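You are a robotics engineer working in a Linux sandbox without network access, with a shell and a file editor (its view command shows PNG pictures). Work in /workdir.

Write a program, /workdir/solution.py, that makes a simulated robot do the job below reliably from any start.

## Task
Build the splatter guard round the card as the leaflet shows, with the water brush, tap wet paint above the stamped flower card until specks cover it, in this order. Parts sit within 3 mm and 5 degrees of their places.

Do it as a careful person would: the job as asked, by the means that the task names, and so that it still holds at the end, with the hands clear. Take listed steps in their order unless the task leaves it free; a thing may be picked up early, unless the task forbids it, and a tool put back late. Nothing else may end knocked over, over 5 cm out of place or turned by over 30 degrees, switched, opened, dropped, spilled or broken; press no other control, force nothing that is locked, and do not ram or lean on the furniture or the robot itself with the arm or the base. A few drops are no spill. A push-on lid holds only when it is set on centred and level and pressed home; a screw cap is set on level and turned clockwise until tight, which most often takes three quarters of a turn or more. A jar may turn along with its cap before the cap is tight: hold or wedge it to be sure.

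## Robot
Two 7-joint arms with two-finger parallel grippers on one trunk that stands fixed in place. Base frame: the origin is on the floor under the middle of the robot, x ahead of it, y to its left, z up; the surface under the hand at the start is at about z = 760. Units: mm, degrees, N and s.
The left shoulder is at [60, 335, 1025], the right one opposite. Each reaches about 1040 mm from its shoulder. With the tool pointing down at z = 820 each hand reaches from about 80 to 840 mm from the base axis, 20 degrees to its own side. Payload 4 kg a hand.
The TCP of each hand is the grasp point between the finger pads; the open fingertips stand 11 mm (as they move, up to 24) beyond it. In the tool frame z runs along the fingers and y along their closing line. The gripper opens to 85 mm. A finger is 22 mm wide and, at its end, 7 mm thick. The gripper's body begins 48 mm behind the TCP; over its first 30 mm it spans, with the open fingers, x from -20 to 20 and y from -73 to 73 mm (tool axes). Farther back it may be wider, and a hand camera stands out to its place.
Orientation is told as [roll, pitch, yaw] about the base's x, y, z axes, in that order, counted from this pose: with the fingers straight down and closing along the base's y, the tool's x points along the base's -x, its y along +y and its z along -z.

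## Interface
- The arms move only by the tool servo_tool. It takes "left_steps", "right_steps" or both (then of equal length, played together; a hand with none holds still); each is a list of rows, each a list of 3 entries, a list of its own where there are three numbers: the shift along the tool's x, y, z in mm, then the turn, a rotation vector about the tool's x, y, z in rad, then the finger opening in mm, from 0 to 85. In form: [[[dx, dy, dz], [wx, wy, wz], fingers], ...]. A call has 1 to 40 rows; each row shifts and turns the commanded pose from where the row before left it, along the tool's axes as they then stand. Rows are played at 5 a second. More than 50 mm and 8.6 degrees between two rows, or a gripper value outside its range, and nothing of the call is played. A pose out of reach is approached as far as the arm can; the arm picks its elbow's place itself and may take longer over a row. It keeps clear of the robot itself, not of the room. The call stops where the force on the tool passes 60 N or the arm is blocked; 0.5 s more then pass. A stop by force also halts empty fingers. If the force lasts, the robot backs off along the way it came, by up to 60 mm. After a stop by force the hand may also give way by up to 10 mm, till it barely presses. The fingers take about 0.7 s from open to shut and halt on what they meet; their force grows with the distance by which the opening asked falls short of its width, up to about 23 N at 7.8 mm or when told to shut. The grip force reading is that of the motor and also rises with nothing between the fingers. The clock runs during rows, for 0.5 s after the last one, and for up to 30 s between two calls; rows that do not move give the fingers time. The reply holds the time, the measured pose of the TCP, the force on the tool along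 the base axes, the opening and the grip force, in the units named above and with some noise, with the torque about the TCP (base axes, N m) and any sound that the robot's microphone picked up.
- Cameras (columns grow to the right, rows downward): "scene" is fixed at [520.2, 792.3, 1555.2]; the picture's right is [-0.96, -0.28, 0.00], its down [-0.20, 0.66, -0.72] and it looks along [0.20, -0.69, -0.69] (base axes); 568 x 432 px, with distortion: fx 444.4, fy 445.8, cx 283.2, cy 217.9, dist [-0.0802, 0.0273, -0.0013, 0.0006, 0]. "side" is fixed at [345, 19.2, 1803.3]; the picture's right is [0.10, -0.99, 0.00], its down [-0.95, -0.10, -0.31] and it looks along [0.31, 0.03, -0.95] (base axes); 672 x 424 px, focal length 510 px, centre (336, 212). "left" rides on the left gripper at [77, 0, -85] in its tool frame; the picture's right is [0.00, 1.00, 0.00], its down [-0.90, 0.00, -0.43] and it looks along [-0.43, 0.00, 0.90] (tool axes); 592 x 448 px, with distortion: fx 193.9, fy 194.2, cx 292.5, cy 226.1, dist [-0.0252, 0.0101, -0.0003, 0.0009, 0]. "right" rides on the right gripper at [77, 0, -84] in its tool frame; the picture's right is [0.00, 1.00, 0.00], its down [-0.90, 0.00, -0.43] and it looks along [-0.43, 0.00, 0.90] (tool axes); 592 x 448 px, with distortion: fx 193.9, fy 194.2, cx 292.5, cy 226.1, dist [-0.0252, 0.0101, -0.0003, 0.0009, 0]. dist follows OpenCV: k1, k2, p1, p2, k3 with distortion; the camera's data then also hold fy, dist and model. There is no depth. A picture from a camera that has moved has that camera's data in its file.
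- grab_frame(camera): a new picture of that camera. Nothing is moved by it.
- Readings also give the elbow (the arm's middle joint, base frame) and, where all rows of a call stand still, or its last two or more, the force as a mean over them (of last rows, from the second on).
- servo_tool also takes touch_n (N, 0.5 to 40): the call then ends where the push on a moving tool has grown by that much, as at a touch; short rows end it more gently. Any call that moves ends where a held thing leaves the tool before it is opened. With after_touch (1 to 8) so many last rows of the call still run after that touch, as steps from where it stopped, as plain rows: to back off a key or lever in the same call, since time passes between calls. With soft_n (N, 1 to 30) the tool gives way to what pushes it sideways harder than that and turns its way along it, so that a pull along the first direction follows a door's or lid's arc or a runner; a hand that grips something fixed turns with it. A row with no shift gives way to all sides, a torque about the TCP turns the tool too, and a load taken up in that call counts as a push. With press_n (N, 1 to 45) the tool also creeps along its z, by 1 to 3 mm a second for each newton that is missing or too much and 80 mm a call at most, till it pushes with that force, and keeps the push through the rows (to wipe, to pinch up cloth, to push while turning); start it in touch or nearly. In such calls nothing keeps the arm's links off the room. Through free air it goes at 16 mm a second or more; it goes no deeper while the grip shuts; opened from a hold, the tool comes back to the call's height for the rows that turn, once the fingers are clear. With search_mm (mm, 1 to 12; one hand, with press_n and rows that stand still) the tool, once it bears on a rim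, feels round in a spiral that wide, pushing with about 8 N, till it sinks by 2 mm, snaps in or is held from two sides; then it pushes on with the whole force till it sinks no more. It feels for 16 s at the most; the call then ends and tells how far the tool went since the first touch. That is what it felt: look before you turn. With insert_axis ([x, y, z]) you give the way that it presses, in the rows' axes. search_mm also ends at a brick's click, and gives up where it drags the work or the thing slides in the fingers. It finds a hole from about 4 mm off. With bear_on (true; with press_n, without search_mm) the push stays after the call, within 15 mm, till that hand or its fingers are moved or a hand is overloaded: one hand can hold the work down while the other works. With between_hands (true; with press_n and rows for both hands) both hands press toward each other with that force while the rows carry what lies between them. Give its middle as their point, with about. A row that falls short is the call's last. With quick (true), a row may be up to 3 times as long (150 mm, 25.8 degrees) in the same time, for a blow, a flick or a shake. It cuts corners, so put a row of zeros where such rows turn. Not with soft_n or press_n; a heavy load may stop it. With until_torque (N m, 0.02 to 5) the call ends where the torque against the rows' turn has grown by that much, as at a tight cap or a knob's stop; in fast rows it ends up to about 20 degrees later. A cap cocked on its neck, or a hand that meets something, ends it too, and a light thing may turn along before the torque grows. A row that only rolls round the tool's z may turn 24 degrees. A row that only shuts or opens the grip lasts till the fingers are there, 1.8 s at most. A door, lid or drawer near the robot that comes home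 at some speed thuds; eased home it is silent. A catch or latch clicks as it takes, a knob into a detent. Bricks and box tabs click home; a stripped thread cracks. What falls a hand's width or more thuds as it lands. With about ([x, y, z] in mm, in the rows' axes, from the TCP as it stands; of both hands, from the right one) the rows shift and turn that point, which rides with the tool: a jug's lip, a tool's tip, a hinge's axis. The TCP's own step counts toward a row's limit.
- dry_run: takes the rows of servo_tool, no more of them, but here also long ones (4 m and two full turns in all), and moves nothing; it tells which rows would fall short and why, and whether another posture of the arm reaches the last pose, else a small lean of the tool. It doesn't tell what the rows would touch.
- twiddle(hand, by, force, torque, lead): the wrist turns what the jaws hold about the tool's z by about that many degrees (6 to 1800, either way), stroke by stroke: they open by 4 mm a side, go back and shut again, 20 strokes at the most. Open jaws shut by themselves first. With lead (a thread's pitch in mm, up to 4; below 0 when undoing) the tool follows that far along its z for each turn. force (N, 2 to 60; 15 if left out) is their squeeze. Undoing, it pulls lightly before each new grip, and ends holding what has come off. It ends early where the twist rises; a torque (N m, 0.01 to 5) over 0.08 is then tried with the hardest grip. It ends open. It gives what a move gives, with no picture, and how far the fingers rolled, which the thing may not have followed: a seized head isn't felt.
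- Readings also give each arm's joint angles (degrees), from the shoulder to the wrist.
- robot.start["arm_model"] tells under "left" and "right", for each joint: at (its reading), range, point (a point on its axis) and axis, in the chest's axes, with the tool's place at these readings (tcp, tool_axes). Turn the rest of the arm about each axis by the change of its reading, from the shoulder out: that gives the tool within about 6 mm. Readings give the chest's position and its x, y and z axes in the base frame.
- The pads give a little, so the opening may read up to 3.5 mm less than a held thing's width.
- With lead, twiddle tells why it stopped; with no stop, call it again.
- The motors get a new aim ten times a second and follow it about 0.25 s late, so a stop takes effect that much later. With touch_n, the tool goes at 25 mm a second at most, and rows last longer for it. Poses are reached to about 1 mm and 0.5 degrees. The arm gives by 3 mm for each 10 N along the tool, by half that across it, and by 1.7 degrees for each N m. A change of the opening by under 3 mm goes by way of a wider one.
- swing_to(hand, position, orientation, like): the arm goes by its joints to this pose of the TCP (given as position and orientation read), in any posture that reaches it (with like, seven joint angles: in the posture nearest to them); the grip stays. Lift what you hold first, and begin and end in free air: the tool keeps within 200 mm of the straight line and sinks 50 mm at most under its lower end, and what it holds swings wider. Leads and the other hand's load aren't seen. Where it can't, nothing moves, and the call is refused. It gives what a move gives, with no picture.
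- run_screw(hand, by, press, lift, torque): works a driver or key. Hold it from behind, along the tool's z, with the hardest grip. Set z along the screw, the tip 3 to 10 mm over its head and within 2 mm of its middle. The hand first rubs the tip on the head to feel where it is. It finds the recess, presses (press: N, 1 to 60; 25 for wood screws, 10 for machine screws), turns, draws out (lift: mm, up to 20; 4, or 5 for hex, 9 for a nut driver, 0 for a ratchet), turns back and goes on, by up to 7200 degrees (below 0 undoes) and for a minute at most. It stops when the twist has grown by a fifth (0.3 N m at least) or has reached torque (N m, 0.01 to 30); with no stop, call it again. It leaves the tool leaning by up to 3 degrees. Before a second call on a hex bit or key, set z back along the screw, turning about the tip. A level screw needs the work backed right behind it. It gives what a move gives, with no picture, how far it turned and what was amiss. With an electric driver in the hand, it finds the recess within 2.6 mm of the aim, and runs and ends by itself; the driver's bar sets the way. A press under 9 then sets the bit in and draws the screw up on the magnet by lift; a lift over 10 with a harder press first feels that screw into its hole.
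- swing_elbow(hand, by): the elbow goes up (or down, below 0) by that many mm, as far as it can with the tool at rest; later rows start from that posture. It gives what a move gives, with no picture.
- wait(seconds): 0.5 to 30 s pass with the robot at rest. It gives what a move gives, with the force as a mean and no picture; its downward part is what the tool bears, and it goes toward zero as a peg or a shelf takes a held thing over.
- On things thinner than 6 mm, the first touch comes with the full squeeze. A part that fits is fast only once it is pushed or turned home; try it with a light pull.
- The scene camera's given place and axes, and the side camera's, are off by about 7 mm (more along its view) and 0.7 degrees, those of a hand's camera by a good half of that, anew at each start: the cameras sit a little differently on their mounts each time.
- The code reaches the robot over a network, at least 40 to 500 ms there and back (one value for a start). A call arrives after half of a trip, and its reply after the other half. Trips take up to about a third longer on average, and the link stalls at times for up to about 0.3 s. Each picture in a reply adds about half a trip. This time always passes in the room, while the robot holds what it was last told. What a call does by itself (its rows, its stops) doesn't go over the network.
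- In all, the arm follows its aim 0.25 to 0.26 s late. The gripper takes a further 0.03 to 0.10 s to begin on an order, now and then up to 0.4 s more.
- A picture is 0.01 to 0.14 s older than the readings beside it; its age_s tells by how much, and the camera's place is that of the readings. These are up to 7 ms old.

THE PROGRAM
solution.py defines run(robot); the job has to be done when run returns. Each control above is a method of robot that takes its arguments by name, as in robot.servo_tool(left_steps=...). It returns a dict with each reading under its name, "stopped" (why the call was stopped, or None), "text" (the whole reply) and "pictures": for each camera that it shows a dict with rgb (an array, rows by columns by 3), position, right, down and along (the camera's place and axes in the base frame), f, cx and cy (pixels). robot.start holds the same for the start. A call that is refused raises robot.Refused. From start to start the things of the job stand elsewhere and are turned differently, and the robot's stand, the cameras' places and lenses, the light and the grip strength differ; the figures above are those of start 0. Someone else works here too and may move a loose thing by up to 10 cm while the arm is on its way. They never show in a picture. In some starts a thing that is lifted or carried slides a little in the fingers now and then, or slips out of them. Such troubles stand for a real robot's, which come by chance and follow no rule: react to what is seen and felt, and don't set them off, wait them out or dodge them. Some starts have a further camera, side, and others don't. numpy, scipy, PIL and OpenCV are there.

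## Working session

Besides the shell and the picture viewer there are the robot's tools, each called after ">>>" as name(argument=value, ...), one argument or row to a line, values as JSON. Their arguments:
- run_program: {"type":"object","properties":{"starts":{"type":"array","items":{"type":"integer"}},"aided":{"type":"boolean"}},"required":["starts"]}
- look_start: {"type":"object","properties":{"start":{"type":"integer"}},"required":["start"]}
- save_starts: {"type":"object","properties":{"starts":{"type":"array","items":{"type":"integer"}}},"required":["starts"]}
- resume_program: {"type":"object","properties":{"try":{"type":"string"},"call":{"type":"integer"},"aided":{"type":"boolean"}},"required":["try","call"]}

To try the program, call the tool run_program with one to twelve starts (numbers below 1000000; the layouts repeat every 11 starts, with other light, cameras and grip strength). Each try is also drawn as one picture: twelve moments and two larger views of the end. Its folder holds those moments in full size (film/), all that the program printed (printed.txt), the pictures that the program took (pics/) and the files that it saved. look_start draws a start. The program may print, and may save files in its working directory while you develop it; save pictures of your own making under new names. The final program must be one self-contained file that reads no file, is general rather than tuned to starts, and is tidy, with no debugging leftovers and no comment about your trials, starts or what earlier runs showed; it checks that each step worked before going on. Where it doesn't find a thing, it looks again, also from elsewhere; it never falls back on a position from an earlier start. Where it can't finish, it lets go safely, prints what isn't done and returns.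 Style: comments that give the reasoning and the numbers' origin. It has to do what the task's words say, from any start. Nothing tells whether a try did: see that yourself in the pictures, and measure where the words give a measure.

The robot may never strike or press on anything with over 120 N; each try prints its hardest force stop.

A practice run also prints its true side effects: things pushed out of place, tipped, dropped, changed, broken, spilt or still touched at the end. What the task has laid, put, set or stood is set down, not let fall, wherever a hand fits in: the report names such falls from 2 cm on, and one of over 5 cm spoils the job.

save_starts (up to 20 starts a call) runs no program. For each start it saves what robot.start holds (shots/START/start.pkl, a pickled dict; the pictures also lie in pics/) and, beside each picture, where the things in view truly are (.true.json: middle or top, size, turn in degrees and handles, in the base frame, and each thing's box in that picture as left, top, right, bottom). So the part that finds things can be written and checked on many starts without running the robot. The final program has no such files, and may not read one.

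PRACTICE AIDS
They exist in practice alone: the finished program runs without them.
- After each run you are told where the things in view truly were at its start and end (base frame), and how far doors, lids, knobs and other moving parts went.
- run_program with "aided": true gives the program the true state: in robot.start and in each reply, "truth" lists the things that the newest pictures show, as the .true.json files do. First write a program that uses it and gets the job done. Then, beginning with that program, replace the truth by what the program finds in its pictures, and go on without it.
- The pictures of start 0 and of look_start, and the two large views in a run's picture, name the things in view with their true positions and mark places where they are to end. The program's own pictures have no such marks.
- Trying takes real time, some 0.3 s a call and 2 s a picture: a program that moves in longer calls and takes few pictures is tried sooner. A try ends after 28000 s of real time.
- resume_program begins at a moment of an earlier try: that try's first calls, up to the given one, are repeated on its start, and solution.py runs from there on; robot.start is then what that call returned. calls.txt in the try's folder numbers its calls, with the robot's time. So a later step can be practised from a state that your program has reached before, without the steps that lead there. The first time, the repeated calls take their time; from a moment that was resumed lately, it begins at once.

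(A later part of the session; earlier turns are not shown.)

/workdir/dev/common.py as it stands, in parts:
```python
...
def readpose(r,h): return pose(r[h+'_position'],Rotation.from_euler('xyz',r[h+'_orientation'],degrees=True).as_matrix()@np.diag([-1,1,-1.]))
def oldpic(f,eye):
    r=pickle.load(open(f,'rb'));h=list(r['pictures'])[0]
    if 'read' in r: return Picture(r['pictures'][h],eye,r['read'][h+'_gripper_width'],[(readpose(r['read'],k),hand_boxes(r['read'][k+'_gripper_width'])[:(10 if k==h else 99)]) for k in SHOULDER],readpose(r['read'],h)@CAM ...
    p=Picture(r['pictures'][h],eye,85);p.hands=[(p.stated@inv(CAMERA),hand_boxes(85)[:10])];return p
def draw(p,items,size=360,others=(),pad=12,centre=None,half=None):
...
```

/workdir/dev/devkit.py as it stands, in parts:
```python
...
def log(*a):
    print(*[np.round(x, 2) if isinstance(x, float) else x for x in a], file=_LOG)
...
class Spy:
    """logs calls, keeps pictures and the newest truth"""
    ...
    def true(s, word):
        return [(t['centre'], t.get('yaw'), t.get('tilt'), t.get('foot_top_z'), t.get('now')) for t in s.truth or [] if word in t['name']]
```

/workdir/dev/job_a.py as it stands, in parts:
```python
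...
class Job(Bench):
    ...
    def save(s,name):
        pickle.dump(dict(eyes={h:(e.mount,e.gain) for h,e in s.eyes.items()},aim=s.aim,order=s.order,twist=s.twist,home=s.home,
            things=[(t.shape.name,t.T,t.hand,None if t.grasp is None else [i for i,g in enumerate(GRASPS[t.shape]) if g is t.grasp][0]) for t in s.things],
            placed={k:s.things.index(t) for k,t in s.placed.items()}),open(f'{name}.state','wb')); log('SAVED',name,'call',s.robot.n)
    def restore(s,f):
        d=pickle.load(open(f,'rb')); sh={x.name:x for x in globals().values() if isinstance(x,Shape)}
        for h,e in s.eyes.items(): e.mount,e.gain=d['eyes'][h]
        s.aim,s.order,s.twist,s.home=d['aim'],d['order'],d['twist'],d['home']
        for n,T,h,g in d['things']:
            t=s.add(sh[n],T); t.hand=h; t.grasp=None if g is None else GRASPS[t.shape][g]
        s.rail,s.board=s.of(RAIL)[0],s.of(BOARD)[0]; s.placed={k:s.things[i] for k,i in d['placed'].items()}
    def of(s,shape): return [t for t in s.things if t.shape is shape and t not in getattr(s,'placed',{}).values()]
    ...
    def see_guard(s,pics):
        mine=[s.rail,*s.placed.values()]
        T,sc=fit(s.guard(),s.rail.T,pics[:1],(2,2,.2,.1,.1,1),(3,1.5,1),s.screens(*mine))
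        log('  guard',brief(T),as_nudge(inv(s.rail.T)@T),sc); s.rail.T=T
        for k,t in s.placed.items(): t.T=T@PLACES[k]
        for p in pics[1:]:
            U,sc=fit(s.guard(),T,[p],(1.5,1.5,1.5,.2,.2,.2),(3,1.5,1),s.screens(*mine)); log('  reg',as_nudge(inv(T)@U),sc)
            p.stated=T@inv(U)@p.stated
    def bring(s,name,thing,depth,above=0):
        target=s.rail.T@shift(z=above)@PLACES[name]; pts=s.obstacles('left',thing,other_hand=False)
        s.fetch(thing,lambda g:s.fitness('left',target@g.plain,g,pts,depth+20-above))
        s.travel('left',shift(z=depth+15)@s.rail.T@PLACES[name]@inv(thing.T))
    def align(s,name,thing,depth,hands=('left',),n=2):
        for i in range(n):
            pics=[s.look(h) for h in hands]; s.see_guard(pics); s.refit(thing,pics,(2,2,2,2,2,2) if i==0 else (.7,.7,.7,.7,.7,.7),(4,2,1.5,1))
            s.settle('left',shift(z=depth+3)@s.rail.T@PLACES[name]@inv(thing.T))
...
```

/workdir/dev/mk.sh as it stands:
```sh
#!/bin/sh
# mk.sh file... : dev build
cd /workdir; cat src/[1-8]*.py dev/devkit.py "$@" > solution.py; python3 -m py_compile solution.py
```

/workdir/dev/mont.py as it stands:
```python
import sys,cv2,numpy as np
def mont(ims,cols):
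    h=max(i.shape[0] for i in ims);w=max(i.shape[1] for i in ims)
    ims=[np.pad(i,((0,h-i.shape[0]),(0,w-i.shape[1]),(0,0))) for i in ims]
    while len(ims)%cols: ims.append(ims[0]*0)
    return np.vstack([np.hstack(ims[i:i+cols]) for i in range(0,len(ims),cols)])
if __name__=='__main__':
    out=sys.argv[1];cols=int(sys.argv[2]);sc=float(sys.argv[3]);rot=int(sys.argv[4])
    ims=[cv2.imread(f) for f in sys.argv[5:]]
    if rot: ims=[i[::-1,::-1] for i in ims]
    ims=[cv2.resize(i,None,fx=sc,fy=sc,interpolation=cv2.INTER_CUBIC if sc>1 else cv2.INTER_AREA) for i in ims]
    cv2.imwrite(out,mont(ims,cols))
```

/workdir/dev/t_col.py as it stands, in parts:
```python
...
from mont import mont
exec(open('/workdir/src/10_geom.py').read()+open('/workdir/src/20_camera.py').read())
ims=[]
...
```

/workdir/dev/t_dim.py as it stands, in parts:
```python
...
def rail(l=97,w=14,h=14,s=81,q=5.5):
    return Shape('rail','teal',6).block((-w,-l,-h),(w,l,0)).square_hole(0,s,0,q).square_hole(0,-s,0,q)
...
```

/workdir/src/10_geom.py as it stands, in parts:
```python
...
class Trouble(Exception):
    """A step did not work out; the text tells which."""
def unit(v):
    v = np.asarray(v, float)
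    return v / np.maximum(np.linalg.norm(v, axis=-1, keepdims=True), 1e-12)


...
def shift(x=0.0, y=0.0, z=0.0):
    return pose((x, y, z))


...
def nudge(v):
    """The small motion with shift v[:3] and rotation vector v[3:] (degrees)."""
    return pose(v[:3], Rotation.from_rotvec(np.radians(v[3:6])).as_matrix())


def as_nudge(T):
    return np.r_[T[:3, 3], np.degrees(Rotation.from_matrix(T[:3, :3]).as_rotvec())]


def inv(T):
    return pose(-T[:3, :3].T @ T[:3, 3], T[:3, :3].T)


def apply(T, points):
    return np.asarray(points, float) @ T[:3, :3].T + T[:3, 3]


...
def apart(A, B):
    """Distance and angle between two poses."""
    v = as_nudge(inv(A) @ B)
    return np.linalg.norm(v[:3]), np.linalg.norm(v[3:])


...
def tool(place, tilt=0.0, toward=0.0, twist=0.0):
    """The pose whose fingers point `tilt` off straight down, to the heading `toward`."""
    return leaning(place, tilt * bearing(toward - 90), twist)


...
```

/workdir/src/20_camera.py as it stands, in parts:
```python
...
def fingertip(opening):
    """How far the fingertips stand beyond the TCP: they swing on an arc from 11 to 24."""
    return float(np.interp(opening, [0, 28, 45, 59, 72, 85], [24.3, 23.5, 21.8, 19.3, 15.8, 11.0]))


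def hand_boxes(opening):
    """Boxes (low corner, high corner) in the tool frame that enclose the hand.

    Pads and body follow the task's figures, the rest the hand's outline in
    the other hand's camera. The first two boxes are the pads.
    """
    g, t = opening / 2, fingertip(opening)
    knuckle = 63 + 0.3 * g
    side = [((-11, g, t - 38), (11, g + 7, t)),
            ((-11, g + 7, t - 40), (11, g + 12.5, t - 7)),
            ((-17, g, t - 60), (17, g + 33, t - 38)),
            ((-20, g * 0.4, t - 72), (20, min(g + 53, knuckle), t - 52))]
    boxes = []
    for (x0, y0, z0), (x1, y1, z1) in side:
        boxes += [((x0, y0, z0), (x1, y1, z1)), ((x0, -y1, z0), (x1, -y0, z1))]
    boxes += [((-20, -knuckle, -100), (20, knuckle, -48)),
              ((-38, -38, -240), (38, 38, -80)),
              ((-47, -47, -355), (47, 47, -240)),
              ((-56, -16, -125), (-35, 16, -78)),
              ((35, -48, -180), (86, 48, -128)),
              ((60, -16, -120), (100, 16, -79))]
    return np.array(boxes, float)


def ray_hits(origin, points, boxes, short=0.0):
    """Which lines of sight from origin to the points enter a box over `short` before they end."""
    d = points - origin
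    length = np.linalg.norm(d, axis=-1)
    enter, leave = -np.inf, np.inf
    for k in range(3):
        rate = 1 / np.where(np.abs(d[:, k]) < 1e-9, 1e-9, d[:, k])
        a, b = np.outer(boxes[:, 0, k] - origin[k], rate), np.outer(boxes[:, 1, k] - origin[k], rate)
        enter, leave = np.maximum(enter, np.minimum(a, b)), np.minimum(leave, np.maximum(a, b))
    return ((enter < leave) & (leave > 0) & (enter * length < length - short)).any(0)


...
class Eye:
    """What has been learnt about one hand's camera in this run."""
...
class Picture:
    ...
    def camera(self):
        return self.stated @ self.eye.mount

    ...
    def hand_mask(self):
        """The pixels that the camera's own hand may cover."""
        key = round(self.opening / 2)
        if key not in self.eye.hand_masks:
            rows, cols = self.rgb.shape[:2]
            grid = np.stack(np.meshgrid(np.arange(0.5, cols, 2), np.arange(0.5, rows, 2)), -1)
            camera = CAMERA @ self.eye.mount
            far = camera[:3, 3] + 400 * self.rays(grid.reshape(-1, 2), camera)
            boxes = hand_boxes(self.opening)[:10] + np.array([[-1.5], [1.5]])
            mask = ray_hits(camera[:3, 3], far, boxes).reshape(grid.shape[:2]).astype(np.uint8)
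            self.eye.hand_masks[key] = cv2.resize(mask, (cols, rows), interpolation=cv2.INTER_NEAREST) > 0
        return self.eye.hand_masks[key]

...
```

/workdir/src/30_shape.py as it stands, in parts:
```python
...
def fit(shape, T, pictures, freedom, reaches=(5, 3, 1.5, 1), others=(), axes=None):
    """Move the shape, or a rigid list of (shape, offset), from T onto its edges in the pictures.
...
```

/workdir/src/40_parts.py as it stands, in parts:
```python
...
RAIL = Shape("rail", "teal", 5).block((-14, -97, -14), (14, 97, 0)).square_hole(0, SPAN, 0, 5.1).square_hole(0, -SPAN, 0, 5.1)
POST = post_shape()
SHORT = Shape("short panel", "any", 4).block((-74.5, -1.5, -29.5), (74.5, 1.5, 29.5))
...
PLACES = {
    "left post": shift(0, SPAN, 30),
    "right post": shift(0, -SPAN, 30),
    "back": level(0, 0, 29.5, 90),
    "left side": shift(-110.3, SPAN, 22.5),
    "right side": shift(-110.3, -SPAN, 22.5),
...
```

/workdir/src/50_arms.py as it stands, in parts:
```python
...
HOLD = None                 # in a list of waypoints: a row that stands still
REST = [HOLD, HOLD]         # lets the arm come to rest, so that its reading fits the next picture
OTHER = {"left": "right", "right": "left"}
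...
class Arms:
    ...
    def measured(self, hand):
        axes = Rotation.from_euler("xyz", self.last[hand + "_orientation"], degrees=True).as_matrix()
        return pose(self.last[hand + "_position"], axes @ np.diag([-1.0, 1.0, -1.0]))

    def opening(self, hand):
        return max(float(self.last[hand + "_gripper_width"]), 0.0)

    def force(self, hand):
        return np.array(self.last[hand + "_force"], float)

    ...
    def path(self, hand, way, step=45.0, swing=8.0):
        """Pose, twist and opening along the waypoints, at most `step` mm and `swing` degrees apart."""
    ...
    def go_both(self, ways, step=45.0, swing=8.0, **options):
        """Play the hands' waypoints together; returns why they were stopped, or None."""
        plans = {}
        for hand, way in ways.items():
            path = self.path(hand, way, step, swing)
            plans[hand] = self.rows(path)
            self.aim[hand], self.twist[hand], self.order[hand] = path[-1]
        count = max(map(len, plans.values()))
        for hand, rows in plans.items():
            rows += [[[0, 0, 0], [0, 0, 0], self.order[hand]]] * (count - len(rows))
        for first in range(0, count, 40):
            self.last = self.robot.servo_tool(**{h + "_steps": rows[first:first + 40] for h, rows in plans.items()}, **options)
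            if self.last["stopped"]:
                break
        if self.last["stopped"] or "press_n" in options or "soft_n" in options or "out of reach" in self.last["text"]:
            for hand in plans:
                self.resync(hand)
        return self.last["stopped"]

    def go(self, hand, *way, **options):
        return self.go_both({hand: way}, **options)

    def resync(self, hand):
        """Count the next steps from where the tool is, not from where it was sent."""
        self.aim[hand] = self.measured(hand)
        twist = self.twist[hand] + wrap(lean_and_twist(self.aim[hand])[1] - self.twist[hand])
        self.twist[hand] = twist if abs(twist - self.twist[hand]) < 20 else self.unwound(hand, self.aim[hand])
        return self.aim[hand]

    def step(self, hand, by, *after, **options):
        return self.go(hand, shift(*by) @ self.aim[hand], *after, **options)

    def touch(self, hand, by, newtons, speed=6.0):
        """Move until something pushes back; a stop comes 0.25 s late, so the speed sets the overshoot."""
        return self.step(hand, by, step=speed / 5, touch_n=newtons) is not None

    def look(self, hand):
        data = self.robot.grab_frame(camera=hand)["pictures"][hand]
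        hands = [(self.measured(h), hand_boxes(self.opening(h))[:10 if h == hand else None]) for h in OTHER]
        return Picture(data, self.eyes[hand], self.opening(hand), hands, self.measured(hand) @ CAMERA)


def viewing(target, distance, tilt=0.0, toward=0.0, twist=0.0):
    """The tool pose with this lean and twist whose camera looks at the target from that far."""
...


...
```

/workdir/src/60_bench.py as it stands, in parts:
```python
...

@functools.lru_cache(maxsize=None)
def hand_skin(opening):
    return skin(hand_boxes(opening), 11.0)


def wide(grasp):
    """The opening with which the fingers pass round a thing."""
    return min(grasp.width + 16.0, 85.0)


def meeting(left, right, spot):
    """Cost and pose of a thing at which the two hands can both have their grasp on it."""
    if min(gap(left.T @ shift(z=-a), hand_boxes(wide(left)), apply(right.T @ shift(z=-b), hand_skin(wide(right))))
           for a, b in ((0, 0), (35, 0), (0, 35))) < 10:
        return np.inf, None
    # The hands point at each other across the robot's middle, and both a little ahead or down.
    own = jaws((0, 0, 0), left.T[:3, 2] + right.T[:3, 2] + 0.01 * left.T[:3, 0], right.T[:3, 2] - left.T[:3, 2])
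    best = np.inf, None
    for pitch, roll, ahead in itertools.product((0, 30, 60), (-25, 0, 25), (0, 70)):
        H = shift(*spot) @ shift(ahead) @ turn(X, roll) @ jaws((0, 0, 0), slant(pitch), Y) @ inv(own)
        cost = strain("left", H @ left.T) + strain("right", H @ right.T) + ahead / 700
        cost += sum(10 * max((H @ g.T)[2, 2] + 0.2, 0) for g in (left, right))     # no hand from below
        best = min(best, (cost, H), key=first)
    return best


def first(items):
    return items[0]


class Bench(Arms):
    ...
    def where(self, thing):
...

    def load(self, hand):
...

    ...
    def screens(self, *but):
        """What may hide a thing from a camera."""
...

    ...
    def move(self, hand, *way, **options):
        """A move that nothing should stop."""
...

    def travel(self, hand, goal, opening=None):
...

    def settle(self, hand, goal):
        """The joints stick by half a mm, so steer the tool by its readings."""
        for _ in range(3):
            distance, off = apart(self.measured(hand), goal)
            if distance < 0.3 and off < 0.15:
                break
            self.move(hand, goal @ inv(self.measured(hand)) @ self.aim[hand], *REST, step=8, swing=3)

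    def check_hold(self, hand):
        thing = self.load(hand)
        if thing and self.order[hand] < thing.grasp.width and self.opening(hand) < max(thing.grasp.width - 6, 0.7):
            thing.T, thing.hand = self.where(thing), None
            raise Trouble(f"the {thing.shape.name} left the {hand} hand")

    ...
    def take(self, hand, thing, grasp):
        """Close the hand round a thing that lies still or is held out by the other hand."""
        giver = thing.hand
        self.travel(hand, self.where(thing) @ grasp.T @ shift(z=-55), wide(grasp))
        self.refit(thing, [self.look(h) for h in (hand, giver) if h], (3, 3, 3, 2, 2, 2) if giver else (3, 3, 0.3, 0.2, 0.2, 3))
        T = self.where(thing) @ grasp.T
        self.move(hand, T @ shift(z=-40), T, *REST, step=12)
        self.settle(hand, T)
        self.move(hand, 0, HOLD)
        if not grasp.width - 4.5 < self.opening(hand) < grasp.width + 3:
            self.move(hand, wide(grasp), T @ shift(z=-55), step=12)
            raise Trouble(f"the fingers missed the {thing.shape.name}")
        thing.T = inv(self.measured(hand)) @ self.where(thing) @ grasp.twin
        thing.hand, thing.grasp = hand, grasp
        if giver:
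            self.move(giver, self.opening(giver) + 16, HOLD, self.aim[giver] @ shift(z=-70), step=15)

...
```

```bash
cd /workdir; grep "TRY\|touch_n" runs/009*/log.txt | cut -c1-200
```

```text
#5 t70.6  L7 [879.9, 359.0, 834.2] F[-0.5, -0.2, 0.2] w28.0 {'touch_n': 3} {'stopped': 'stopped in row 6 (left hand): the force on the tool changed by as much as w'} 
TRY (5, 0) [([882.0, 359.0, 819.0], 1.0, 2, [776.0, 861.0], None)] [([876.0, 279.0, 770.0], -90.0, 0, [763.0, 777.0], None)]
#12 t78.4  L7 [875.2, 363.6, 834.0] F[-1.1, -0.9, 0.1] w28.0 {'touch_n': 3} {'stopped': 'stopped in row 7 (left hand): the force on the tool changed by as much as w'} 
TRY (0, 5) [([877.0, 363.0, 819.0], 1.0, 2, [776.0, 861.0], None)] [([876.0, 279.0, 770.0], -90.0, 0, [763.0, 777.0], None)]
#19 t86.3  L7 [877.0, 357.6, 834.0] F[0.4, 0.1, -0.1] w28.0 {'touch_n': 3} {'stopped': 'stopped in row 7 (left hand): the force on the tool changed by as much as w'} 
TRY (4, 0) [([879.0, 357.0, 818.0], 1.0, 2, [776.0, 861.0], None)] [([876.0, 279.0, 770.0], -90.0, 0, [763.0, 777.0], None)]
#26 t94.0  L7 [874.6, 354.9, 834.1] F[0.7, -0.1, -0.3] w28.0 {'touch_n': 3} {'stopped': 'stopped in row 6 (left hand): the force on the tool changed by as much as w'} 
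TRY (0, -4) [([876.0, 355.0, 819.0], 1.0, 2, [776.0, 861.0], None)] [([876.0, 279.0, 770.0], -90.0, 0, [763.0, 777.0], None)]
#33 t101.8  L7 [876.8, 360.1, 833.8] F[0.7, 0.8, 0.1] w28.0 {'touch_n': 3} {'stopped': 'stopped in row 7 (left hand): the force on the tool changed by as much as w'} 
TRY (3, 0) [([879.0, 360.0, 818.0], 1.0, 2, [776.0, 861.0], None)] [([876.0, 279.0, 770.0], -90.0, 0, [763.0, 777.0], None)]
#40 t109.9  L7 [873.5, 360.4, 832.1] F[-0.2, 0.1, -1.1] w28.0 {'touch_n': 3} {'stopped': 'stopped in row 7 (left hand): the force on the tool changed by as much as w'} 
TRY (0, 3) [([875.0, 360.0, 817.0], 1.0, 2, [774.0, 859.0], None)] [([876.0, 279.0, 770.0], -90.0, 0, [763.0, 777.0], None)]
#47 t117.5  L7 [876.6, 361.2, 834.0] F[-0.6, -0.6, 0.7] w28.0 {'touch_n': 3} {'stopped': 'stopped in row 5 (left hand): the force on the tool changed by as much as w'} 
TRY (2, 2) [([879.0, 361.0, 818.0], 1.0, 2, [776.0, 861.0], None)] [([876.0, 279.0, 770.0], -90.0, 0, [763.0, 777.0], None)]
#54 t124.9  L7 [876.3, 358.8, 834.0] F[0.5, 0.1, 1.2] w28.0 {'touch_n': 3} {'stopped': 'stopped in row 5 (left hand): the force on the tool changed by as much as w'} 
TRY (2, 0) [([878.0, 359.0, 818.0], 1.0, 2, [776.0, 861.0], None)] [([876.0, 279.0, 770.0], -90.0, 0, [763.0, 777.0], None)]
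#61 t132.7  L7 [874.5, 357.4, 834.1] F[-0.1, -0.6, 1.4] w28.0 {'touch_n': 3} {'stopped': 'stopped in row 7 (left hand): the force on the tool changed by as much as w'} 
TRY (0, -2) [([876.0, 357.0, 818.0], 1.0, 2, [776.0, 861.0], None)] [([876.0, 279.0, 770.0], -90.0, 0, [763.0, 777.0], None)]
#68 t140.4  L7 [873.6, 359.9, 832.6] F[-0.8, 0.1, 0.0] w28.0 {'touch_n': 3} {'stopped': 'stopped in row 7 (left hand): the force on the tool changed by as much as w'} 
TRY (1, 0) [([875.0, 360.0, 817.0], 1.0, 2, [775.0, 859.0], None)] [([876.0, 279.0, 770.0], -90.0, 0, [763.0, 777.0], None)]
```

```bash
cd /workdir; cat > dev/main_a.py <<'E'
def run(robot):
    j=Job(Spy(robot)); j.restore('/workdir/runs/008_start0/b.state')
    base=j.measured('left')
    err=lambda tag: log('ERR',tag,(j.measured('left')-j.aim['left'])[:3,3],np.degrees(Rotation.from_matrix(j.measured('left')[:3,:3]@j.aim['left'][:3,:3].T).as_rotvec()))
    for d in ((0,0),(0,0),(.5,0),(1,0),(1,.5),(1,1),(0,-1),(0,0)):
        j.go('left',shift(*d,12)@base,HOLD,shift(*d,0)@base,*REST,step=4); err(d)
    for d in ((0,0),(0,1),(0,-1)):
        j.go('left',shift(*d,0)@shift(0,4,12)@base,HOLD,shift(*d,0)@base,*REST,step=4); err(('side',d))
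    j.go('left',shift(0,0,30)@base,*REST); err('top')
    for k in range(10): j.step('left',(0,0,-3),HOLD); err('down')
    for k in range(3): j.go('left',HOLD,HOLD); err('wait')
    for k in range(6): j.step('left',(0,.6,0),HOLD); err('y+')
    for k in range(6): j.step('left',(0,-.6,0),HOLD); err('y-')
    for k in range(6): j.step('left',(.6,0,0),HOLD); err('x+')
    j.go('left',shift(2,2,0)@base,*REST)
    j.touch('left',(0,0,-8),3)
    j.go('left',*[HOLD]*4,press_n=12,search_mm=5,insert_axis=list(-j.aim['left'][2,:3])); log(j.last['text']); j.look('right'); log('TRY',j.robot.true('post')[:1],j.robot.true('rail'))
E
dev/mk.sh dev/job_a.py dev/main_a.py
```

```text
(no output)
```

>>> resume_program(
  try="008_start0",
  call=42,
  aided=true,
)

```text
start 0: the program ran to its end; ended at 146 s after 47 calls; force stops 0; side effects: guard post0 is still touched; picture: runs/010_start0/film.png
truly, at the start (base frame, mm): grooved post middle [617.0, -103.0, 812.0], turned -90.0 degrees; long guard panel middle [691.0, 15.0, 805.0], turned 0.0 degrees; grooved post middle [618.0, -248.0, 801.0], turned -38.0 degrees; long guard panel middle [691.0, -23.0, 805.0], turned 0.0 degrees; short guard panel middle [687.0, -61.0, 798.0], turned 0.0 degrees; wooden guard brace middle [687.0, -150.0, 774.0], turned 0.0 degrees; wooden tapping rod middle [687.0, -186.0, 786.0], turned -90.0 degrees; water brush middle [710.0, 116.0, 770.0], turned 90.0 degrees; stamped flower card middle [743.0, 278.0, 763.0], its own corners [[635.0, 322.0, 763.0], [636.0, 233.0, 763.0], [852.0, 235.0, 763.0], [851.0, 323.0, 763.0]], 100% lying open; water brush head middle [640.0, 116.0, 770.0], turned 90.0 degrees; small project board middle [687.0, -85.0, 773.0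], turned -90.0 degrees; cutting mat middle [801.0, 350.0, 761.0], turned -90.0 degrees; sponge middle [845.0, -325.0, 776.0]
truly, at the end (base frame, mm): grooved post middle [869.0, 370.0, 809.0], turned 2.0 degrees; long guard panel middle [691.0, 15.0, 805.0], turned 0.0 degrees; grooved post middle [618.0, -248.0, 801.0], turned -38.0 degrees; long guard panel middle [691.0, -23.0, 805.0], turned 0.0 degrees; short guard panel middle [687.0, -61.0, 798.0], turned 0.0 degrees; wooden guard brace middle [687.0, -150.0, 774.0], turned 0.0 degrees; wooden tapping rod middle [687.0, -185.0, 786.0], turned -90.0 degrees; water brush middle [712.0, 128.0, 770.0], turned 90.0 degrees; stamped flower card middle [746.0, 289.0, 763.0], its own corners [[637.0, 332.0, 763.0], [638.0, 244.0, 763.0], [854.0, 246.0, 763.0], [853.0, 335.0, 763.0]], 100% lying open; cutting mat middle [803.0, 362.0, 761.0], turned -90.0 degrees; green guard rail middle [873.0, 289.0, 770.0], turned -87.0 degrees; splatter guard leaflet middle [985.0, 372.0, 902.0], turned -90.0 degrees; brush cover middle [958.0, 106.0, 771.0], turned 20.0 degrees; water brush head middle [643.0, 128.0, 770.0], turned 90.0 degrees; porcelain palette middle [722.0, 546.0, 771.0], turned -55.0 degrees; pencil middle [1077.0, 520.0, 764.0], turned -87.0 degrees
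```

```bash
cd /workdir; grep "ERR" runs/010*/log.txt | cut -c1-200; tail -28 runs/010*/log.txt | grep -v "^left_\|^right_\|^chest" | cut -c1-400
```

```text
ERR (0, 0) [-1.4 -0.1  1. ] [ 0. -0. -0.]
ERR (0, 0) [-1.4 -1.3  0.6] [ 0. -0. -0.]
ERR (0.5, 0) [0.1 0.9 1.5] [ 0. -0. -0.]
ERR (1, 0) [-1.6  0.   1.7] [ 0. -0. -0.]
ERR (1, 0.5) [-1.1 -0.4  0.8] [ 0. -0. -0.]
ERR (1, 1) [-2.4  0.4  0.5] [ 0. -0. -0.]
ERR (0, -1) [-1.9  0.5  0.7] [ 0. -0. -0.]
ERR (0, 0) [-2.   0.5  0.6] [ 0. -0. -0.]
ERR ('side', (0, 0)) [-2.2 -0.5  1.6] [ 0. -0. -0.]
ERR ('side', (0, 1)) [-2.  -0.2  2.2] [ 0. -0. -0.]
ERR ('side', (0, -1)) [-1.7  0.9  1.7] [ 0. -0. -0.]
ERR top [-3.  -1.6  0.3] [ 0.  -0.1 -0. ]
ERR down [-2.5 -0.4  0. ] [ 0. -0. -0.]
ERR down [-2.2 -0.4 -0.3] [ 0. -0. -0.]
ERR down [-1.9  0.6 -0.4] [-0.08 -0.   -0.05]
ERR down [-1.8  0.5  0.4] [ 0. -0. -0.]
ERR down [-2.   0.5  1.3] [-0.08 -0.1  -0.05]
ERR down [-2.1  1.   0.2] [-0.08 -0.   -0.05]
ERR down [-2.2  1.   0.9] [-0.08 -0.   -0.05]
ERR down [-2.6 -0.4  1. ] [ 0. -0. -0.]
ERR down [-2.6  0.4  0.5] [ 0. -0. -0.]
ERR down [-2.5  1.5  0.6] [-0.08 -0.   -0.05]
ERR wait [-2.3  0.8  0.2] [ 0. -0. -0.]
ERR wait [-2.3  0.8  0.3] [ 0. -0. -0.]
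ERR wait [-2.3  0.8  0.3] [ 0. -0. -0.]
ERR y+ [-2.3  0.2  0.3] [ 0. -0. -0.]
ERR y+ [-2.6  0.8  0.1] [-0.08 -0.   -0.05]
ERR y+ [-2.   1.1  0.4] [-0.08 -0.   -0.05]
ERR y+ [-1.1  0.6  0.7] [ 0. -0. -0.]
ERR y+ [-1.4  1.1  1.1] [-0.08 -0.   -0.05]
ERR y+ [-1.5  0.4  0.9] [ 0. -0. -0.]
ERR y- [-1.1  0.5  0. ] [ 0. -0. -0.]
ERR y- [-0.9  0.9  0.2] [ 0. -0. -0.]
ERR y- [-1.7  0.4  1.3] [ 0. -0. -0.]
ERR y- [-1.4  0.   0.8] [ 0. -0. -0.]
ERR y- [-1.4  0.7  0.9] [ 0. -0. -0.]
ERR y- [-2.3  0.7  1.1] [ 0. -0. -0.]
ERR x+ [-2.9  0.8  0.8] [ 0. -0. -0.]
ERR x+ [-2.3  0.   0.5] [ 0. -0. -0.]
ERR x+ [-2.3  0.1  0.8] [ 0. -0. -0.]
ERR x+ [-2.   0.3  0.6] [ 0. -0. -0.]
ERR x+ [-2.5  0.2  0.8] [ 0. -0. -0.]
ERR x+ [-2.1  0.3  1.1] [ 0. -0. -0.]
#44 t126.9  L3 [871.9, 361.8, 837.9] F[-0.3, 0.3, -0.7] w28.0   
#45 t129.2  L7 [872.1, 360.8, 833.2] F[0.5, -0.2, 0.6] w28.0 {'touch_n': 3} {'stopped': 'stopped in row 7 (left hand): the force on the tool changed by as much as w'} 
#46 t145.3  L4 [867.0, 370.6, 823.0] F[-4.0, -5.7, 10.1] w28.0 {'press_n': 12, 'search_mm': 5, 'insert_axis': [-0.55, -0.02, 0.83]} {'the left tool went since the first touch': '[-5.3, 10.1, -1.6]'} 
t: 145.3
left joints allow a turn about the tool's z of: [200.0, -210.0]
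the left tool went since the first touch: [-5.3, 10.1, -1.6]
#47 pic right 
TRY [([869.0, 370.0, 809.0], 2.0, 2, [767.0, 851.0], None)] [([873.0, 289.0, 770.0], -87.0, 0, [763.0, 777.0], None)]
```

```bash
cd /workdir; cat >> dev/common.py <<'E'
def log(*a): print(*[np.round(x, 2) if isinstance(x, float) else x for x in a])
def brief(T): return f"{np.round(T[:3,3],1)} rpy{np.round(Rotation.from_matrix(T[:3,:3]).as_euler('xyz',degrees=True),1)}"
def state(f):
    d=pickle.load(open(f,'rb')); E={h:Eye() for h in OTHER}
    for h in E: E[h].mount,E[h].gain=d['eyes'][h]
    return d,E
def pic(run,n,E):
    f=glob.glob(f'/workdir/runs/{run}*/p{n:03d}.pkl')[0]; r=pickle.load(open(f,'rb')); p=oldpic(f,E[list(r['pictures'])[0]]); p.truth=r.get('truth'); p.read=r['read']; return p
def show(ims,cols,name='a'):
    f=f'/workdir/view/{name}.png'
    if os.path.exists(f): os.remove(f)
    cv2.imwrite(f,mont(ims,cols))
E
cat > dev/t1.py <<'E'
exec(open('/workdir/dev/common.py').read())
d,E=state('runs/008_start0/b.state')
inh=[t for t in d['things'] if t[2]][0][1]
ims=[]
for n in (33,34,38,39):
    p=pic('008',n,E); T=readpose(p.read,'left')@inh
    R,s=fit(RAIL,d['home'],[p],(2,2,.2,.1,.1,1),(3,1.5,1),[(T,POST.cores)]);print(n,brief(R),s, [(t['centre'],t['tilt']) for t in p.truth if 'post' in t['name']][0],brief(T))
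    ims+=[draw(p,[(RAIL,R)],450,[(T,POST.cores)]),draw(p,[(POST,T)],450)]
show(ims,4)
E
python3 dev/t1.py
```

```text
33 [876.7 279.3 776.9] rpy[ 0.   0.  -0.1] 0.6553498102965888 ([876.0, 356.0, 835.0], 0) [876.2 356.4 834. ] rpy[ 0.9  0.9 -0.3]
34 [876.4 278.8 777. ] rpy[-0.   0.  -0.2] 0.7029608882966563 ([876.0, 356.0, 835.0], 0) [876.2 356.4 834. ] rpy[ 0.9  0.9 -0.3]
38 [875.1 279.8 776.9] rpy[0.  0.  0.7] 0.7127030293910901 ([876.0, 359.0, 821.0], 1) [875.9 359.3 820.1] rpy[ 0.2  0.3 -0.2]
39 [875.9 278.8 777. ] rpy[-0.   0.  -0.1] 0.8436748262551875 ([876.0, 359.0, 821.0], 1) [875.9 359.3 820.1] rpy[ 0.2  0.3 -0.2]
```

View /workdir/view/a.png

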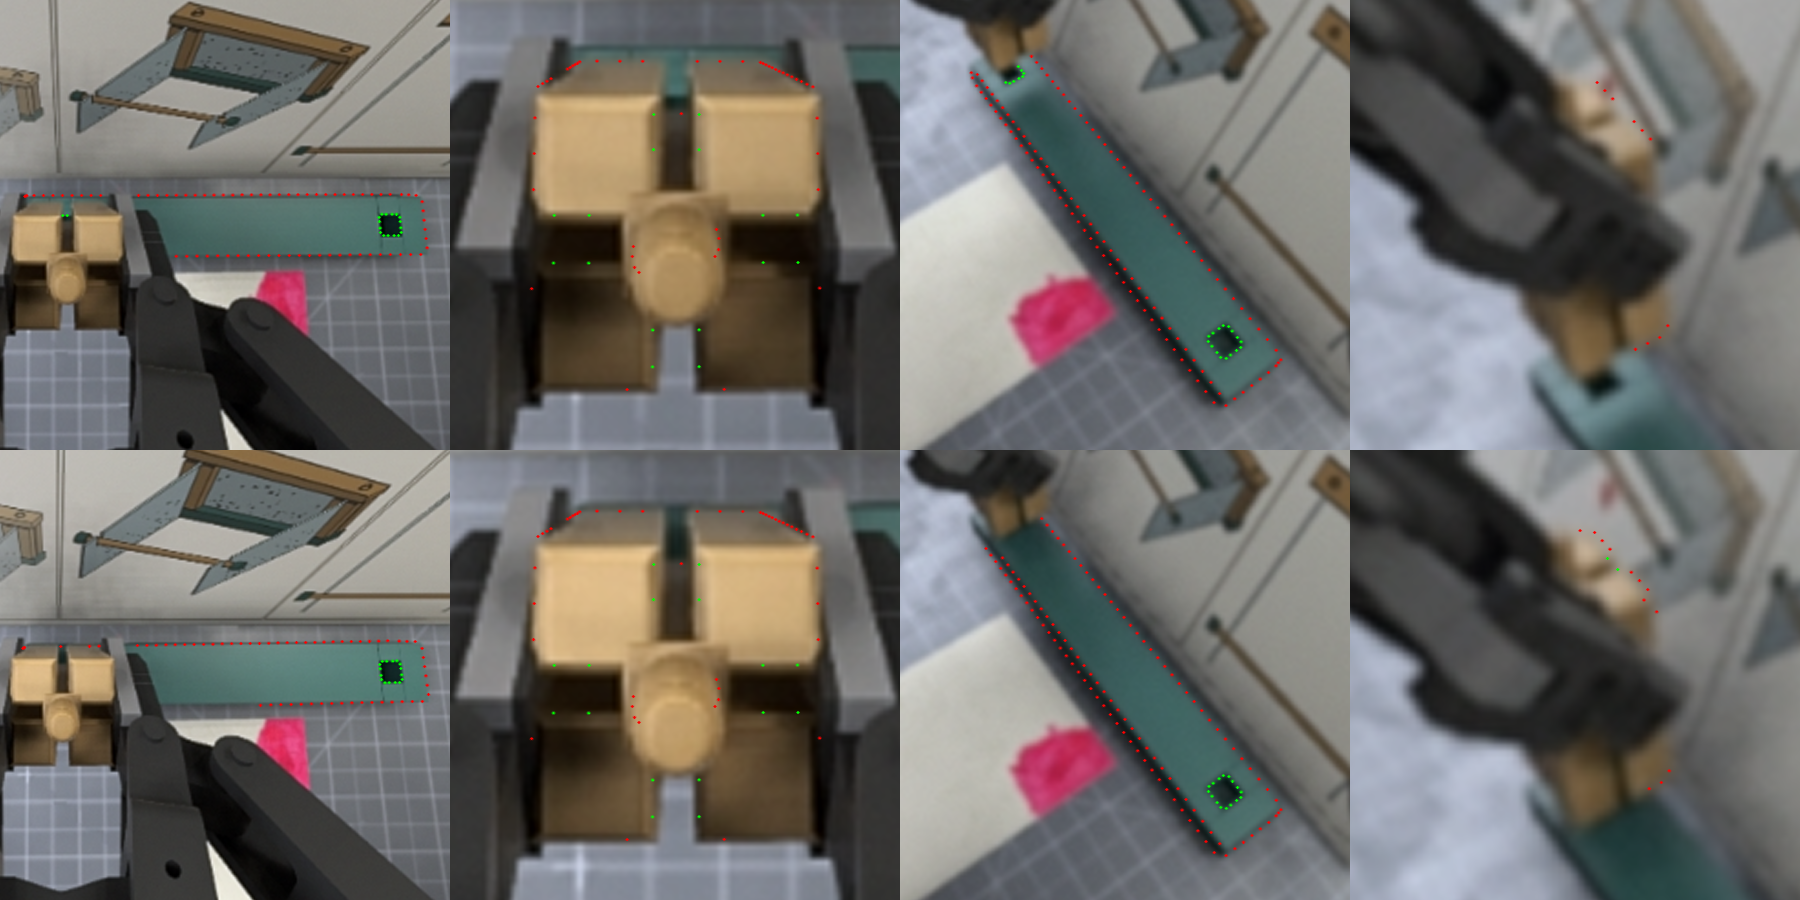

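```bash
cd /workdir; cat > dev/main_a.py <<'E'
def run(robot):
    j=Job(Spy(robot)); j.restore('/workdir/runs/008_start0/b.state')
    base=tool((873.8,358.8,836.5),32,0,0); rng=np.random.default_rng(0)
    j.go('left',shift(z=3)@base,*REST)
    for k in range(45):
        d=rng.uniform(-1.7,1.7,2)
        j.go('left',shift(*d,0)@base,HOLD)
        a=j.measured('left')[:3,3]
        st=j.touch('left',(0,0,-7),2,speed=7); log('TRY',st,a-base[:3,3],j.measured('left')[:3,3]-base[:3,3],d)
        j.step('left',(0,0,base[2,3]-j.aim['left'][2,3]),step=4)
    j.look('right'); log('TRY',j.robot.true('post')[:1],j.robot.true('rail'))
E
dev/mk.sh dev/job_a.py dev/main_a.py
```

```text
(no output)
```

>>> resume_program(
  try="008_start0",
  call=42,
  aided=true,
)

```text
start 0: the program ran to its end; ended at 222 s after 137 calls; force stops 0; side effects: guard post0 is still touched; picture: runs/011_start0/film.png
truly, at the start (base frame, mm): grooved post middle [617.0, -103.0, 812.0], turned -90.0 degrees; long guard panel middle [691.0, 15.0, 805.0], turned 0.0 degrees; grooved post middle [618.0, -248.0, 801.0], turned -38.0 degrees; long guard panel middle [691.0, -23.0, 805.0], turned 0.0 degrees; short guard panel middle [687.0, -61.0, 798.0], turned 0.0 degrees; wooden guard brace middle [687.0, -150.0, 774.0], turned 0.0 degrees; wooden tapping rod middle [687.0, -186.0, 786.0], turned -90.0 degrees; water brush middle [710.0, 116.0, 770.0], turned 90.0 degrees; stamped flower card middle [743.0, 278.0, 763.0], its own corners [[635.0, 322.0, 763.0], [636.0, 233.0, 763.0], [852.0, 235.0, 763.0], [851.0, 323.0, 763.0]], 100% lying open; water brush head middle [640.0, 116.0, 770.0], turned 90.0 degrees; small project board middle [687.0, -85.0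, 773.0], turned -90.0 degrees; cutting mat middle [801.0, 350.0, 761.0], turned -90.0 degrees; sponge middle [845.0, -325.0, 776.0]
truly, at the end (base frame, mm): grooved post middle [874.0, 360.0, 821.0], turned 0.0 degrees; long guard panel middle [691.0, 15.0, 805.0], turned 0.0 degrees; grooved post middle [618.0, -248.0, 801.0], turned -38.0 degrees; long guard panel middle [691.0, -23.0, 805.0], turned 0.0 degrees; short guard panel middle [687.0, -61.0, 798.0], turned 0.0 degrees; wooden guard brace middle [687.0, -150.0, 774.0], turned 0.0 degrees; wooden tapping rod middle [687.0, -185.0, 786.0], turned -90.0 degrees; water brush middle [710.0, 116.0, 770.0], turned 90.0 degrees; stamped flower card middle [743.0, 278.0, 763.0], its own corners [[635.0, 322.0, 763.0], [636.0, 233.0, 763.0], [852.0, 235.0, 763.0], [851.0, 324.0, 763.0]], 100% lying open; splatter guard leaflet middle [984.0, 360.0, 902.0], turned -90.0 degrees; cutting mat middle [801.0, 350.0, 761.0], turned -90.0 degrees; green guard rail middle [875.0, 279.0, 770.0], turned -90.0 degrees; brush cover middle [956.0, 94.0, 771.0], turned 20.0 degrees; water brush head middle [640.0, 116.0, 770.0], turned 90.0 degrees; porcelain palette middle [720.0, 535.0, 771.0], turned -55.0 degrees; craft heat tool middle [1095.0, 250.0, 786.0], turned -90.0 degrees
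```

```bash
cd /workdir; grep "TRY" runs/011*/log.txt | cut -c1-200
```

```text
TRY True [-0.8 -2.8  0.8] [-0.4 -0.5 -6. ] [ 0.47 -0.78]
TRY True [-1.6 -1.7 -0.9] [-1.7 -1.7 -2.6] [-1.56 -1.64]
TRY True [ 0.9  1.3 -0.4] [ 1.4  0.5 -3.5] [1.07 1.4 ]
TRY True [-0.4  1.3  1.2] [-0.1  1.6 -2.4] [0.36 0.78]
TRY True [ 0.6  1.8 -1.3] [ 0.5  1.8 -2.6] [0.15 1.48]
TRY True [ 0.6 -2.2  0.4] [ 1.4 -0.9 -3.5] [ 1.07 -1.69]
TRY True [ 0.8 -3.3  0.2] [ 0.9 -3.3 -2.4] [ 1.22 -1.59]
TRY True [ 0.9 -0.1  0.2] [ 0.1 -1.7 -2.6] [ 0.78 -1.1 ]
TRY True [ 1.7 -0.3 -0.1] [ 1.3  0.1 -3.5] [1.23 0.14]
TRY True [1.  1.4 1.1] [ 1.   1.  -3.4] [-0.68 -0.26]
TRY True [-1.  -1.7 -0.2] [-1.7 -1.6 -2.3] [-1.6  -1.28]
TRY False [0.3 0.  0.6] [ 0.   0.3 -5.7] [0.58 0.5 ]
TRY True [-0.4 -1.   1.3] [-0.2 -0.5 -6.1] [ 0.39 -0.4 ]
TRY True [2.2 1.7 0.8] [ 1.6  1.6 -2.4] [1.69 1.63]
TRY True [ 1.   0.  -0.6] [ 1.2 -0.1 -2.4] [0.63 0.51]
TRY True [ 0.2 -0.3 -0.4] [ 0.5 -0.3 -3.2] [ 0.64 -0.38]
TRY False [-0.7  1.5  0. ] [-0.8  0.7 -6.7] [-1.24  0.75]
TRY True [ 1.1 -0.4  0.1] [ 1.2 -0.3 -2.6] [ 0.09 -0.65]
TRY True [-0.1  1.2 -0.7] [-0.2  0.8 -3.3] [-0.05  1.32]
TRY True [ 1.1 -0.3 -0.5] [ 1.9 -1.9 -2.5] [ 1.48 -0.48]
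TRY False [-0.8  0.8  0.8] [-0.9  0.2 -7.6] [ 0.24 -0.61]
TRY True [-0.2  0.2  0.3] [-0.1  0.3 -4.2] [ 0.32 -0.55]
TRY True [-0.3  1.5  0.3] [ 0.5  2.6 -2.3] [-0.37  1.33]
TRY True [-1.5  0.3 -0.9] [-1.2  0.2 -3.4] [-0.93  0.42]
TRY True [-2.6  1.3 -0.8] [-1.6  1.8 -2.6] [-1.41  1.13]
TRY True [ 0.5 -2.2  0.3] [ 0.7 -1.1 -2.8] [ 0.98 -0.89]
TRY True [ 1.  -1.3  0.3] [ 2.  -1.5 -2.4] [ 1.28 -1.5 ]
TRY True [-0.8 -0.9 -0.8] [-1.6 -0.8 -2.9] [-0.56 -1.19]
TRY True [-0.7 -0.1 -0.4] [-0.2  0.2 -3.9] [-0.17  1.01]
TRY True [-0.2 -0.6  1. ] [ 0.1 -1.1 -3.1] [-0.92 -1.52]
TRY True [-0.6 -0.8  0. ] [-1.  -0.4 -4.1] [-0.32 -1.03]
TRY False [-1.8 -0.6  0.7] [-1.1 -0.4 -7.6] [-1.39  0.27]
TRY True [-0.2 -0.3 -0.5] [-0.1 -0.2 -3.4] [-0.68  0.58]
TRY True [-0.3  1.4 -0.6] [-0.7  0.5 -7.3] [-1.02  1.5 ]
TRY True [ 0.2 -0.5  0. ] [ 0.1 -0.7 -3.4] [-0.46 -1.34]
TRY True [-0.3  1.7  0.8] [ 0.   0.8 -3.2] [0.44 1.45]
TRY True [-0.7  2.9 -0.5] [ 0.5  2.9 -2.4] [-0.2   1.55]
TRY True [-0.2 -0.7  0.6] [ 0.1 -0.3 -4.1] [-0.   -0.25]
TRY True [0.4 1.9 0.4] [ 0.5  1.4 -2.7] [0.41 1.68]
TRY True [ 1.1 -0.7 -0.9] [ 1.6 -0.5 -2.4] [ 1.53 -0.14]
TRY True [ 1.2  0.3 -0.1] [ 1.  -0.4 -3. ] [ 0.88 -0.01]
TRY True [0.5 0.7 1.4] [ 0.1  1.  -2.8] [0.1  0.97]
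TRY True [0.3 1.3 0.9] [-0.3  0.7 -3.6] [-0.29  0.8 ]
TRY True [-0.1  3.  -0.5] [ 1.1  1.8 -2.5] [0.72 1.47]
TRY True [-1.4  2.3 -0.2] [-1.5  1.  -2.9] [-1.31  0.78]
TRY [([874.0, 360.0, 821.0], 0.0, 0, [780.0, 863.0], None)] [([875.0, 279.0, 770.0], -90.0, 0, [763.0, 777.0], None)]
```

```bash
cd /workdir; python3 - <<'E'
s=open('src/20_camera.py').read()
old=s[s.index("def hand_boxes"):s.index("def ray_hits")]
new='''@functools.lru_cache(maxsize=None)
def hand_boxes(opening, slices=1):
    """Boxes (low corner, high corner) in the tool frame that enclose the hand.

    Pads and body follow the task's figures, the links and the rest the hand's
    outline in the other hand's camera. More slices follow the links more closely.
    """
    g, t = opening / 2, fingertip(opening)
    crank = np.radians(39 - 0.54 * opening)
    knuckle = np.array([30.6 + 31.7 * np.cos(crank), -83.5 + 31.7 * np.sin(crank)])
    side = [((-11, g, t - 38), (11, g + 7, t)), ((-8, g + 7, t - 40), (8, g + 12.5, t - 7))]
    for a, b, half in (((g + 7.5, t - 44.5), (g + 25.5, t - 51), 13.5), ((g + 25.5, t - 51), knuckle, 13.5),
                       ((13.2, -77.5), (g + 7.5, t - 44.5), 19.5)):
        joints = np.linspace(a, b, slices + 1)
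        side += [((-half, *(np.minimum(p, q) - 5.5)), (half, *(np.maximum(p, q) + 5.5))) for p, q in zip(joints, joints[1:])]
    boxes = side + [((x0, -y1, z0), (x1, -y0, z1)) for (x0, y0, z0), (x1, y1, z1) in side]
    return np.array(boxes + [((-20, -knuckle[0] - 5.5, -100), (20, knuckle[0] + 5.5, -63)),
                             ((-38, -38, -240), (38, 38, -80)),
                             ((-47, -47, -355), (47, 47, -240)),
                             ((-56, -16, -125), (-35, 16, -78)),
                             ((35, -48, -180), (86, 48, -128)),
                             ((60, -16, -120), (100, 16, -79))], float)


def finger_boxes(opening):
    """The part of the hand that its own camera sees."""
    return hand_boxes(opening, 4)[:-5]


'''
s=s.replace(old,new).replace("hand_boxes(self.opening)[:10] + np.array([[-1.5], [1.5]])","finger_boxes(self.opening) + np.array([[-2.5], [2.5]])")
open('src/20_camera.py','w').write(s)
s=open('src/50_arms.py').read()
s=s.replace("hands = [(self.measured(h), hand_boxes(self.opening(h))[:10 if h == hand else None]) for h in OTHER]",
"hands = [(self.measured(hand), finger_boxes(self.opening(hand))),\n                 (self.measured(OTHER[hand]), hand_boxes(self.opening(OTHER[hand]), 4))]")
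s=s.replace('''            for hand in plans:
                self.resync(hand)
''','''            for hand in plans:
                self.resync(hand)
        elif not options:
            # Each move ends some 0.7 mm off at random, and the sum of the rows drifts: follow the mean.
            for hand in plans:
                if len(ways[hand]) > 1 and ways[hand][-1] is HOLD and np.linalg.norm(self.force(hand)) < 2.5:
                    self.aim[hand] = self.aim[hand] @ nudge(0.35 * as_nudge(inv(self.aim[hand]) @ self.measured(hand)))
''')
s=s.replace('''        return self.step(hand, by, step=speed / 5, touch_n=newtons) is not None
''','''        start = self.aim[hand]
        stopped = self.step(hand, by, step=speed / 5, touch_n=newtons)
        if stopped:     # the robot leaves its aim on the line, as far along as the tool got
            self.aim[hand] = shift(*(unit(by) * (unit(by) @ (self.measured(hand) - start)[:3, 3]))) @ start
        return stopped is not None

    def press(self, hand, newtons, seconds=1.6):
        """Push straight down with this force."""
        self.go(hand, *[HOLD] * round(5 * seconds), press_n=newtons, insert_axis=(-self.aim[hand][2, :3]).tolist())
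''')
open('src/50_arms.py','w').write(s)
s=open('src/60_bench.py').read()
old=s[s.index("    def settle"):s.index("    def check_hold")]
s=s.replace(old,'''    def settle(self, hand, goal, tolerance=0.7):
        """Each move ends a little off, so repeat it until the fingers stand evenly round the goal."""
        for _ in range(4):
            off = np.abs(apply(inv(goal), self.measured(hand)[:3, 3]))
            if off[1] < tolerance and off.max() < 2 * tolerance:
                break
            self.move(hand, goal, *REST)

''')
s=s.replace('''        thing.T = inv(self.measured(hand)) @ self.where(thing) @ grasp.twin
''','''        # The pads centre and square the thing; along them it stays as it stood.
        thing.T = nudge(as_nudge(inv(stood) @ T) * [1, 0, 1, 0, 1, 0]) @ inv(grasp.plain)
''').replace('''        self.settle(hand, T)
        self.move(hand, 0, HOLD)
''','''        self.settle(hand, T)
        stood = self.measured(hand)
        self.move(hand, 0, 0)
''')
open('src/60_bench.py','w').write(s)
s=open('dev/common.py').read()
s=s.replace("hand_boxes(r['read'][k+'_gripper_width'])[:(10 if k==h else 99)]","hand_boxes(max(0,r['read'][k+'_gripper_width']),4)[:(-5 if k==h else 99)]").replace("hand_boxes(85)[:10]","finger_boxes(85)")
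open('dev/common.py','w').write(s)

s=open('dev/job_a.py').read()
s=s[:s.index("    def align")]+'''    def inspect(s,thing,pics):
        edge=thing.grasp.width>50
        T,sc=fit(thing.shape,s.where(thing),pics,(1,.1,1,1 if edge else .1,1,.1),(3,1.5,1),s.screens(thing),s.measured(thing.hand)[:3,:3])
        log('  inspect',thing.shape.name,brief(T),as_nudge(inv(s.where(thing))@T),sc,s.robot.true(thing.shape.name.split()[0]))
        if apart(T,s.where(thing))[0]>1.2 or thing.shape is not POST: thing.T=inv(s.measured(thing.hand))@T
    def height(s,name,thing): return (inv(s.rail.T@PLACES[name])@s.where(thing))[2,3]
    def seat(s,name,thing,depth,stop=0,force=6):
        for dx,dy in [(0,0),(0,0),(-1,0),(1,0),(0,1),(0,-1),(-1,1),(1,-1),(1,1),(-1,-1),(2,0),(-2,0),(0,2),(0,-2)]:
            s.move('left',shift(dx,dy,depth+3)@s.rail.T@PLACES[name]@inv(thing.T),HOLD,step=6)
            s.touch('left',(0,0,-10),force); log('  peck',dx,dy,s.height(name,thing)-depth,as_nudge(inv(s.rail.T@PLACES[name])@s.where(thing)))
            if s.height(name,thing)<depth-3.5: break
        else: raise Trouble('no seat')
        s.touch('left',(0,0,stop-s.height(name,thing)-(3 if stop==0 else 0)),10,12); log('  down',s.height(name,thing))
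    def release(s,hand,back=50):
        t=s.load(hand); t.T,t.hand=s.where(t),None
        s.move(hand,wide(t.grasp),HOLD,s.aim[hand]@shift(z=-back),*REST,step=12)
    def watch(s):
        s.travel('right',viewing(apply(s.rail.T,[0,0,40]),260,60,55,55),85)
    def post(s,name):
        post=max(s.of(POST),key=lambda t:t.T[1,3])
        s.bring(name,post,10); p=[s.look('left')]; s.inspect(post,p); s.seat(name,post,10); s.press('left',15); s.step('left',(0,0,1.5),HOLD); s.release('left')
        s.placed[name]=post; s.see_guard([s.look('left')]); log(s.robot.true('post'),s.robot.true('rail'))
'''
open('dev/job_a.py','w').write(s)
E
cat > dev/main_a.py <<'E'
def run(robot):
    j=Job(Spy(robot)); j.restore('/workdir/runs/008_start0/a.state')
    j.post('left post'); j.post('right post'); j.save('c')
    t=j.of(SHORT)[0]; j.bring('back',t,73,32); j.watch(); j.save('d')
    p=[j.look('left'),j.look('right')]; j.see_guard(p); j.inspect(t,p)
E
dev/mk.sh dev/job_a.py dev/main_a.py
```

```text
(no output)
```

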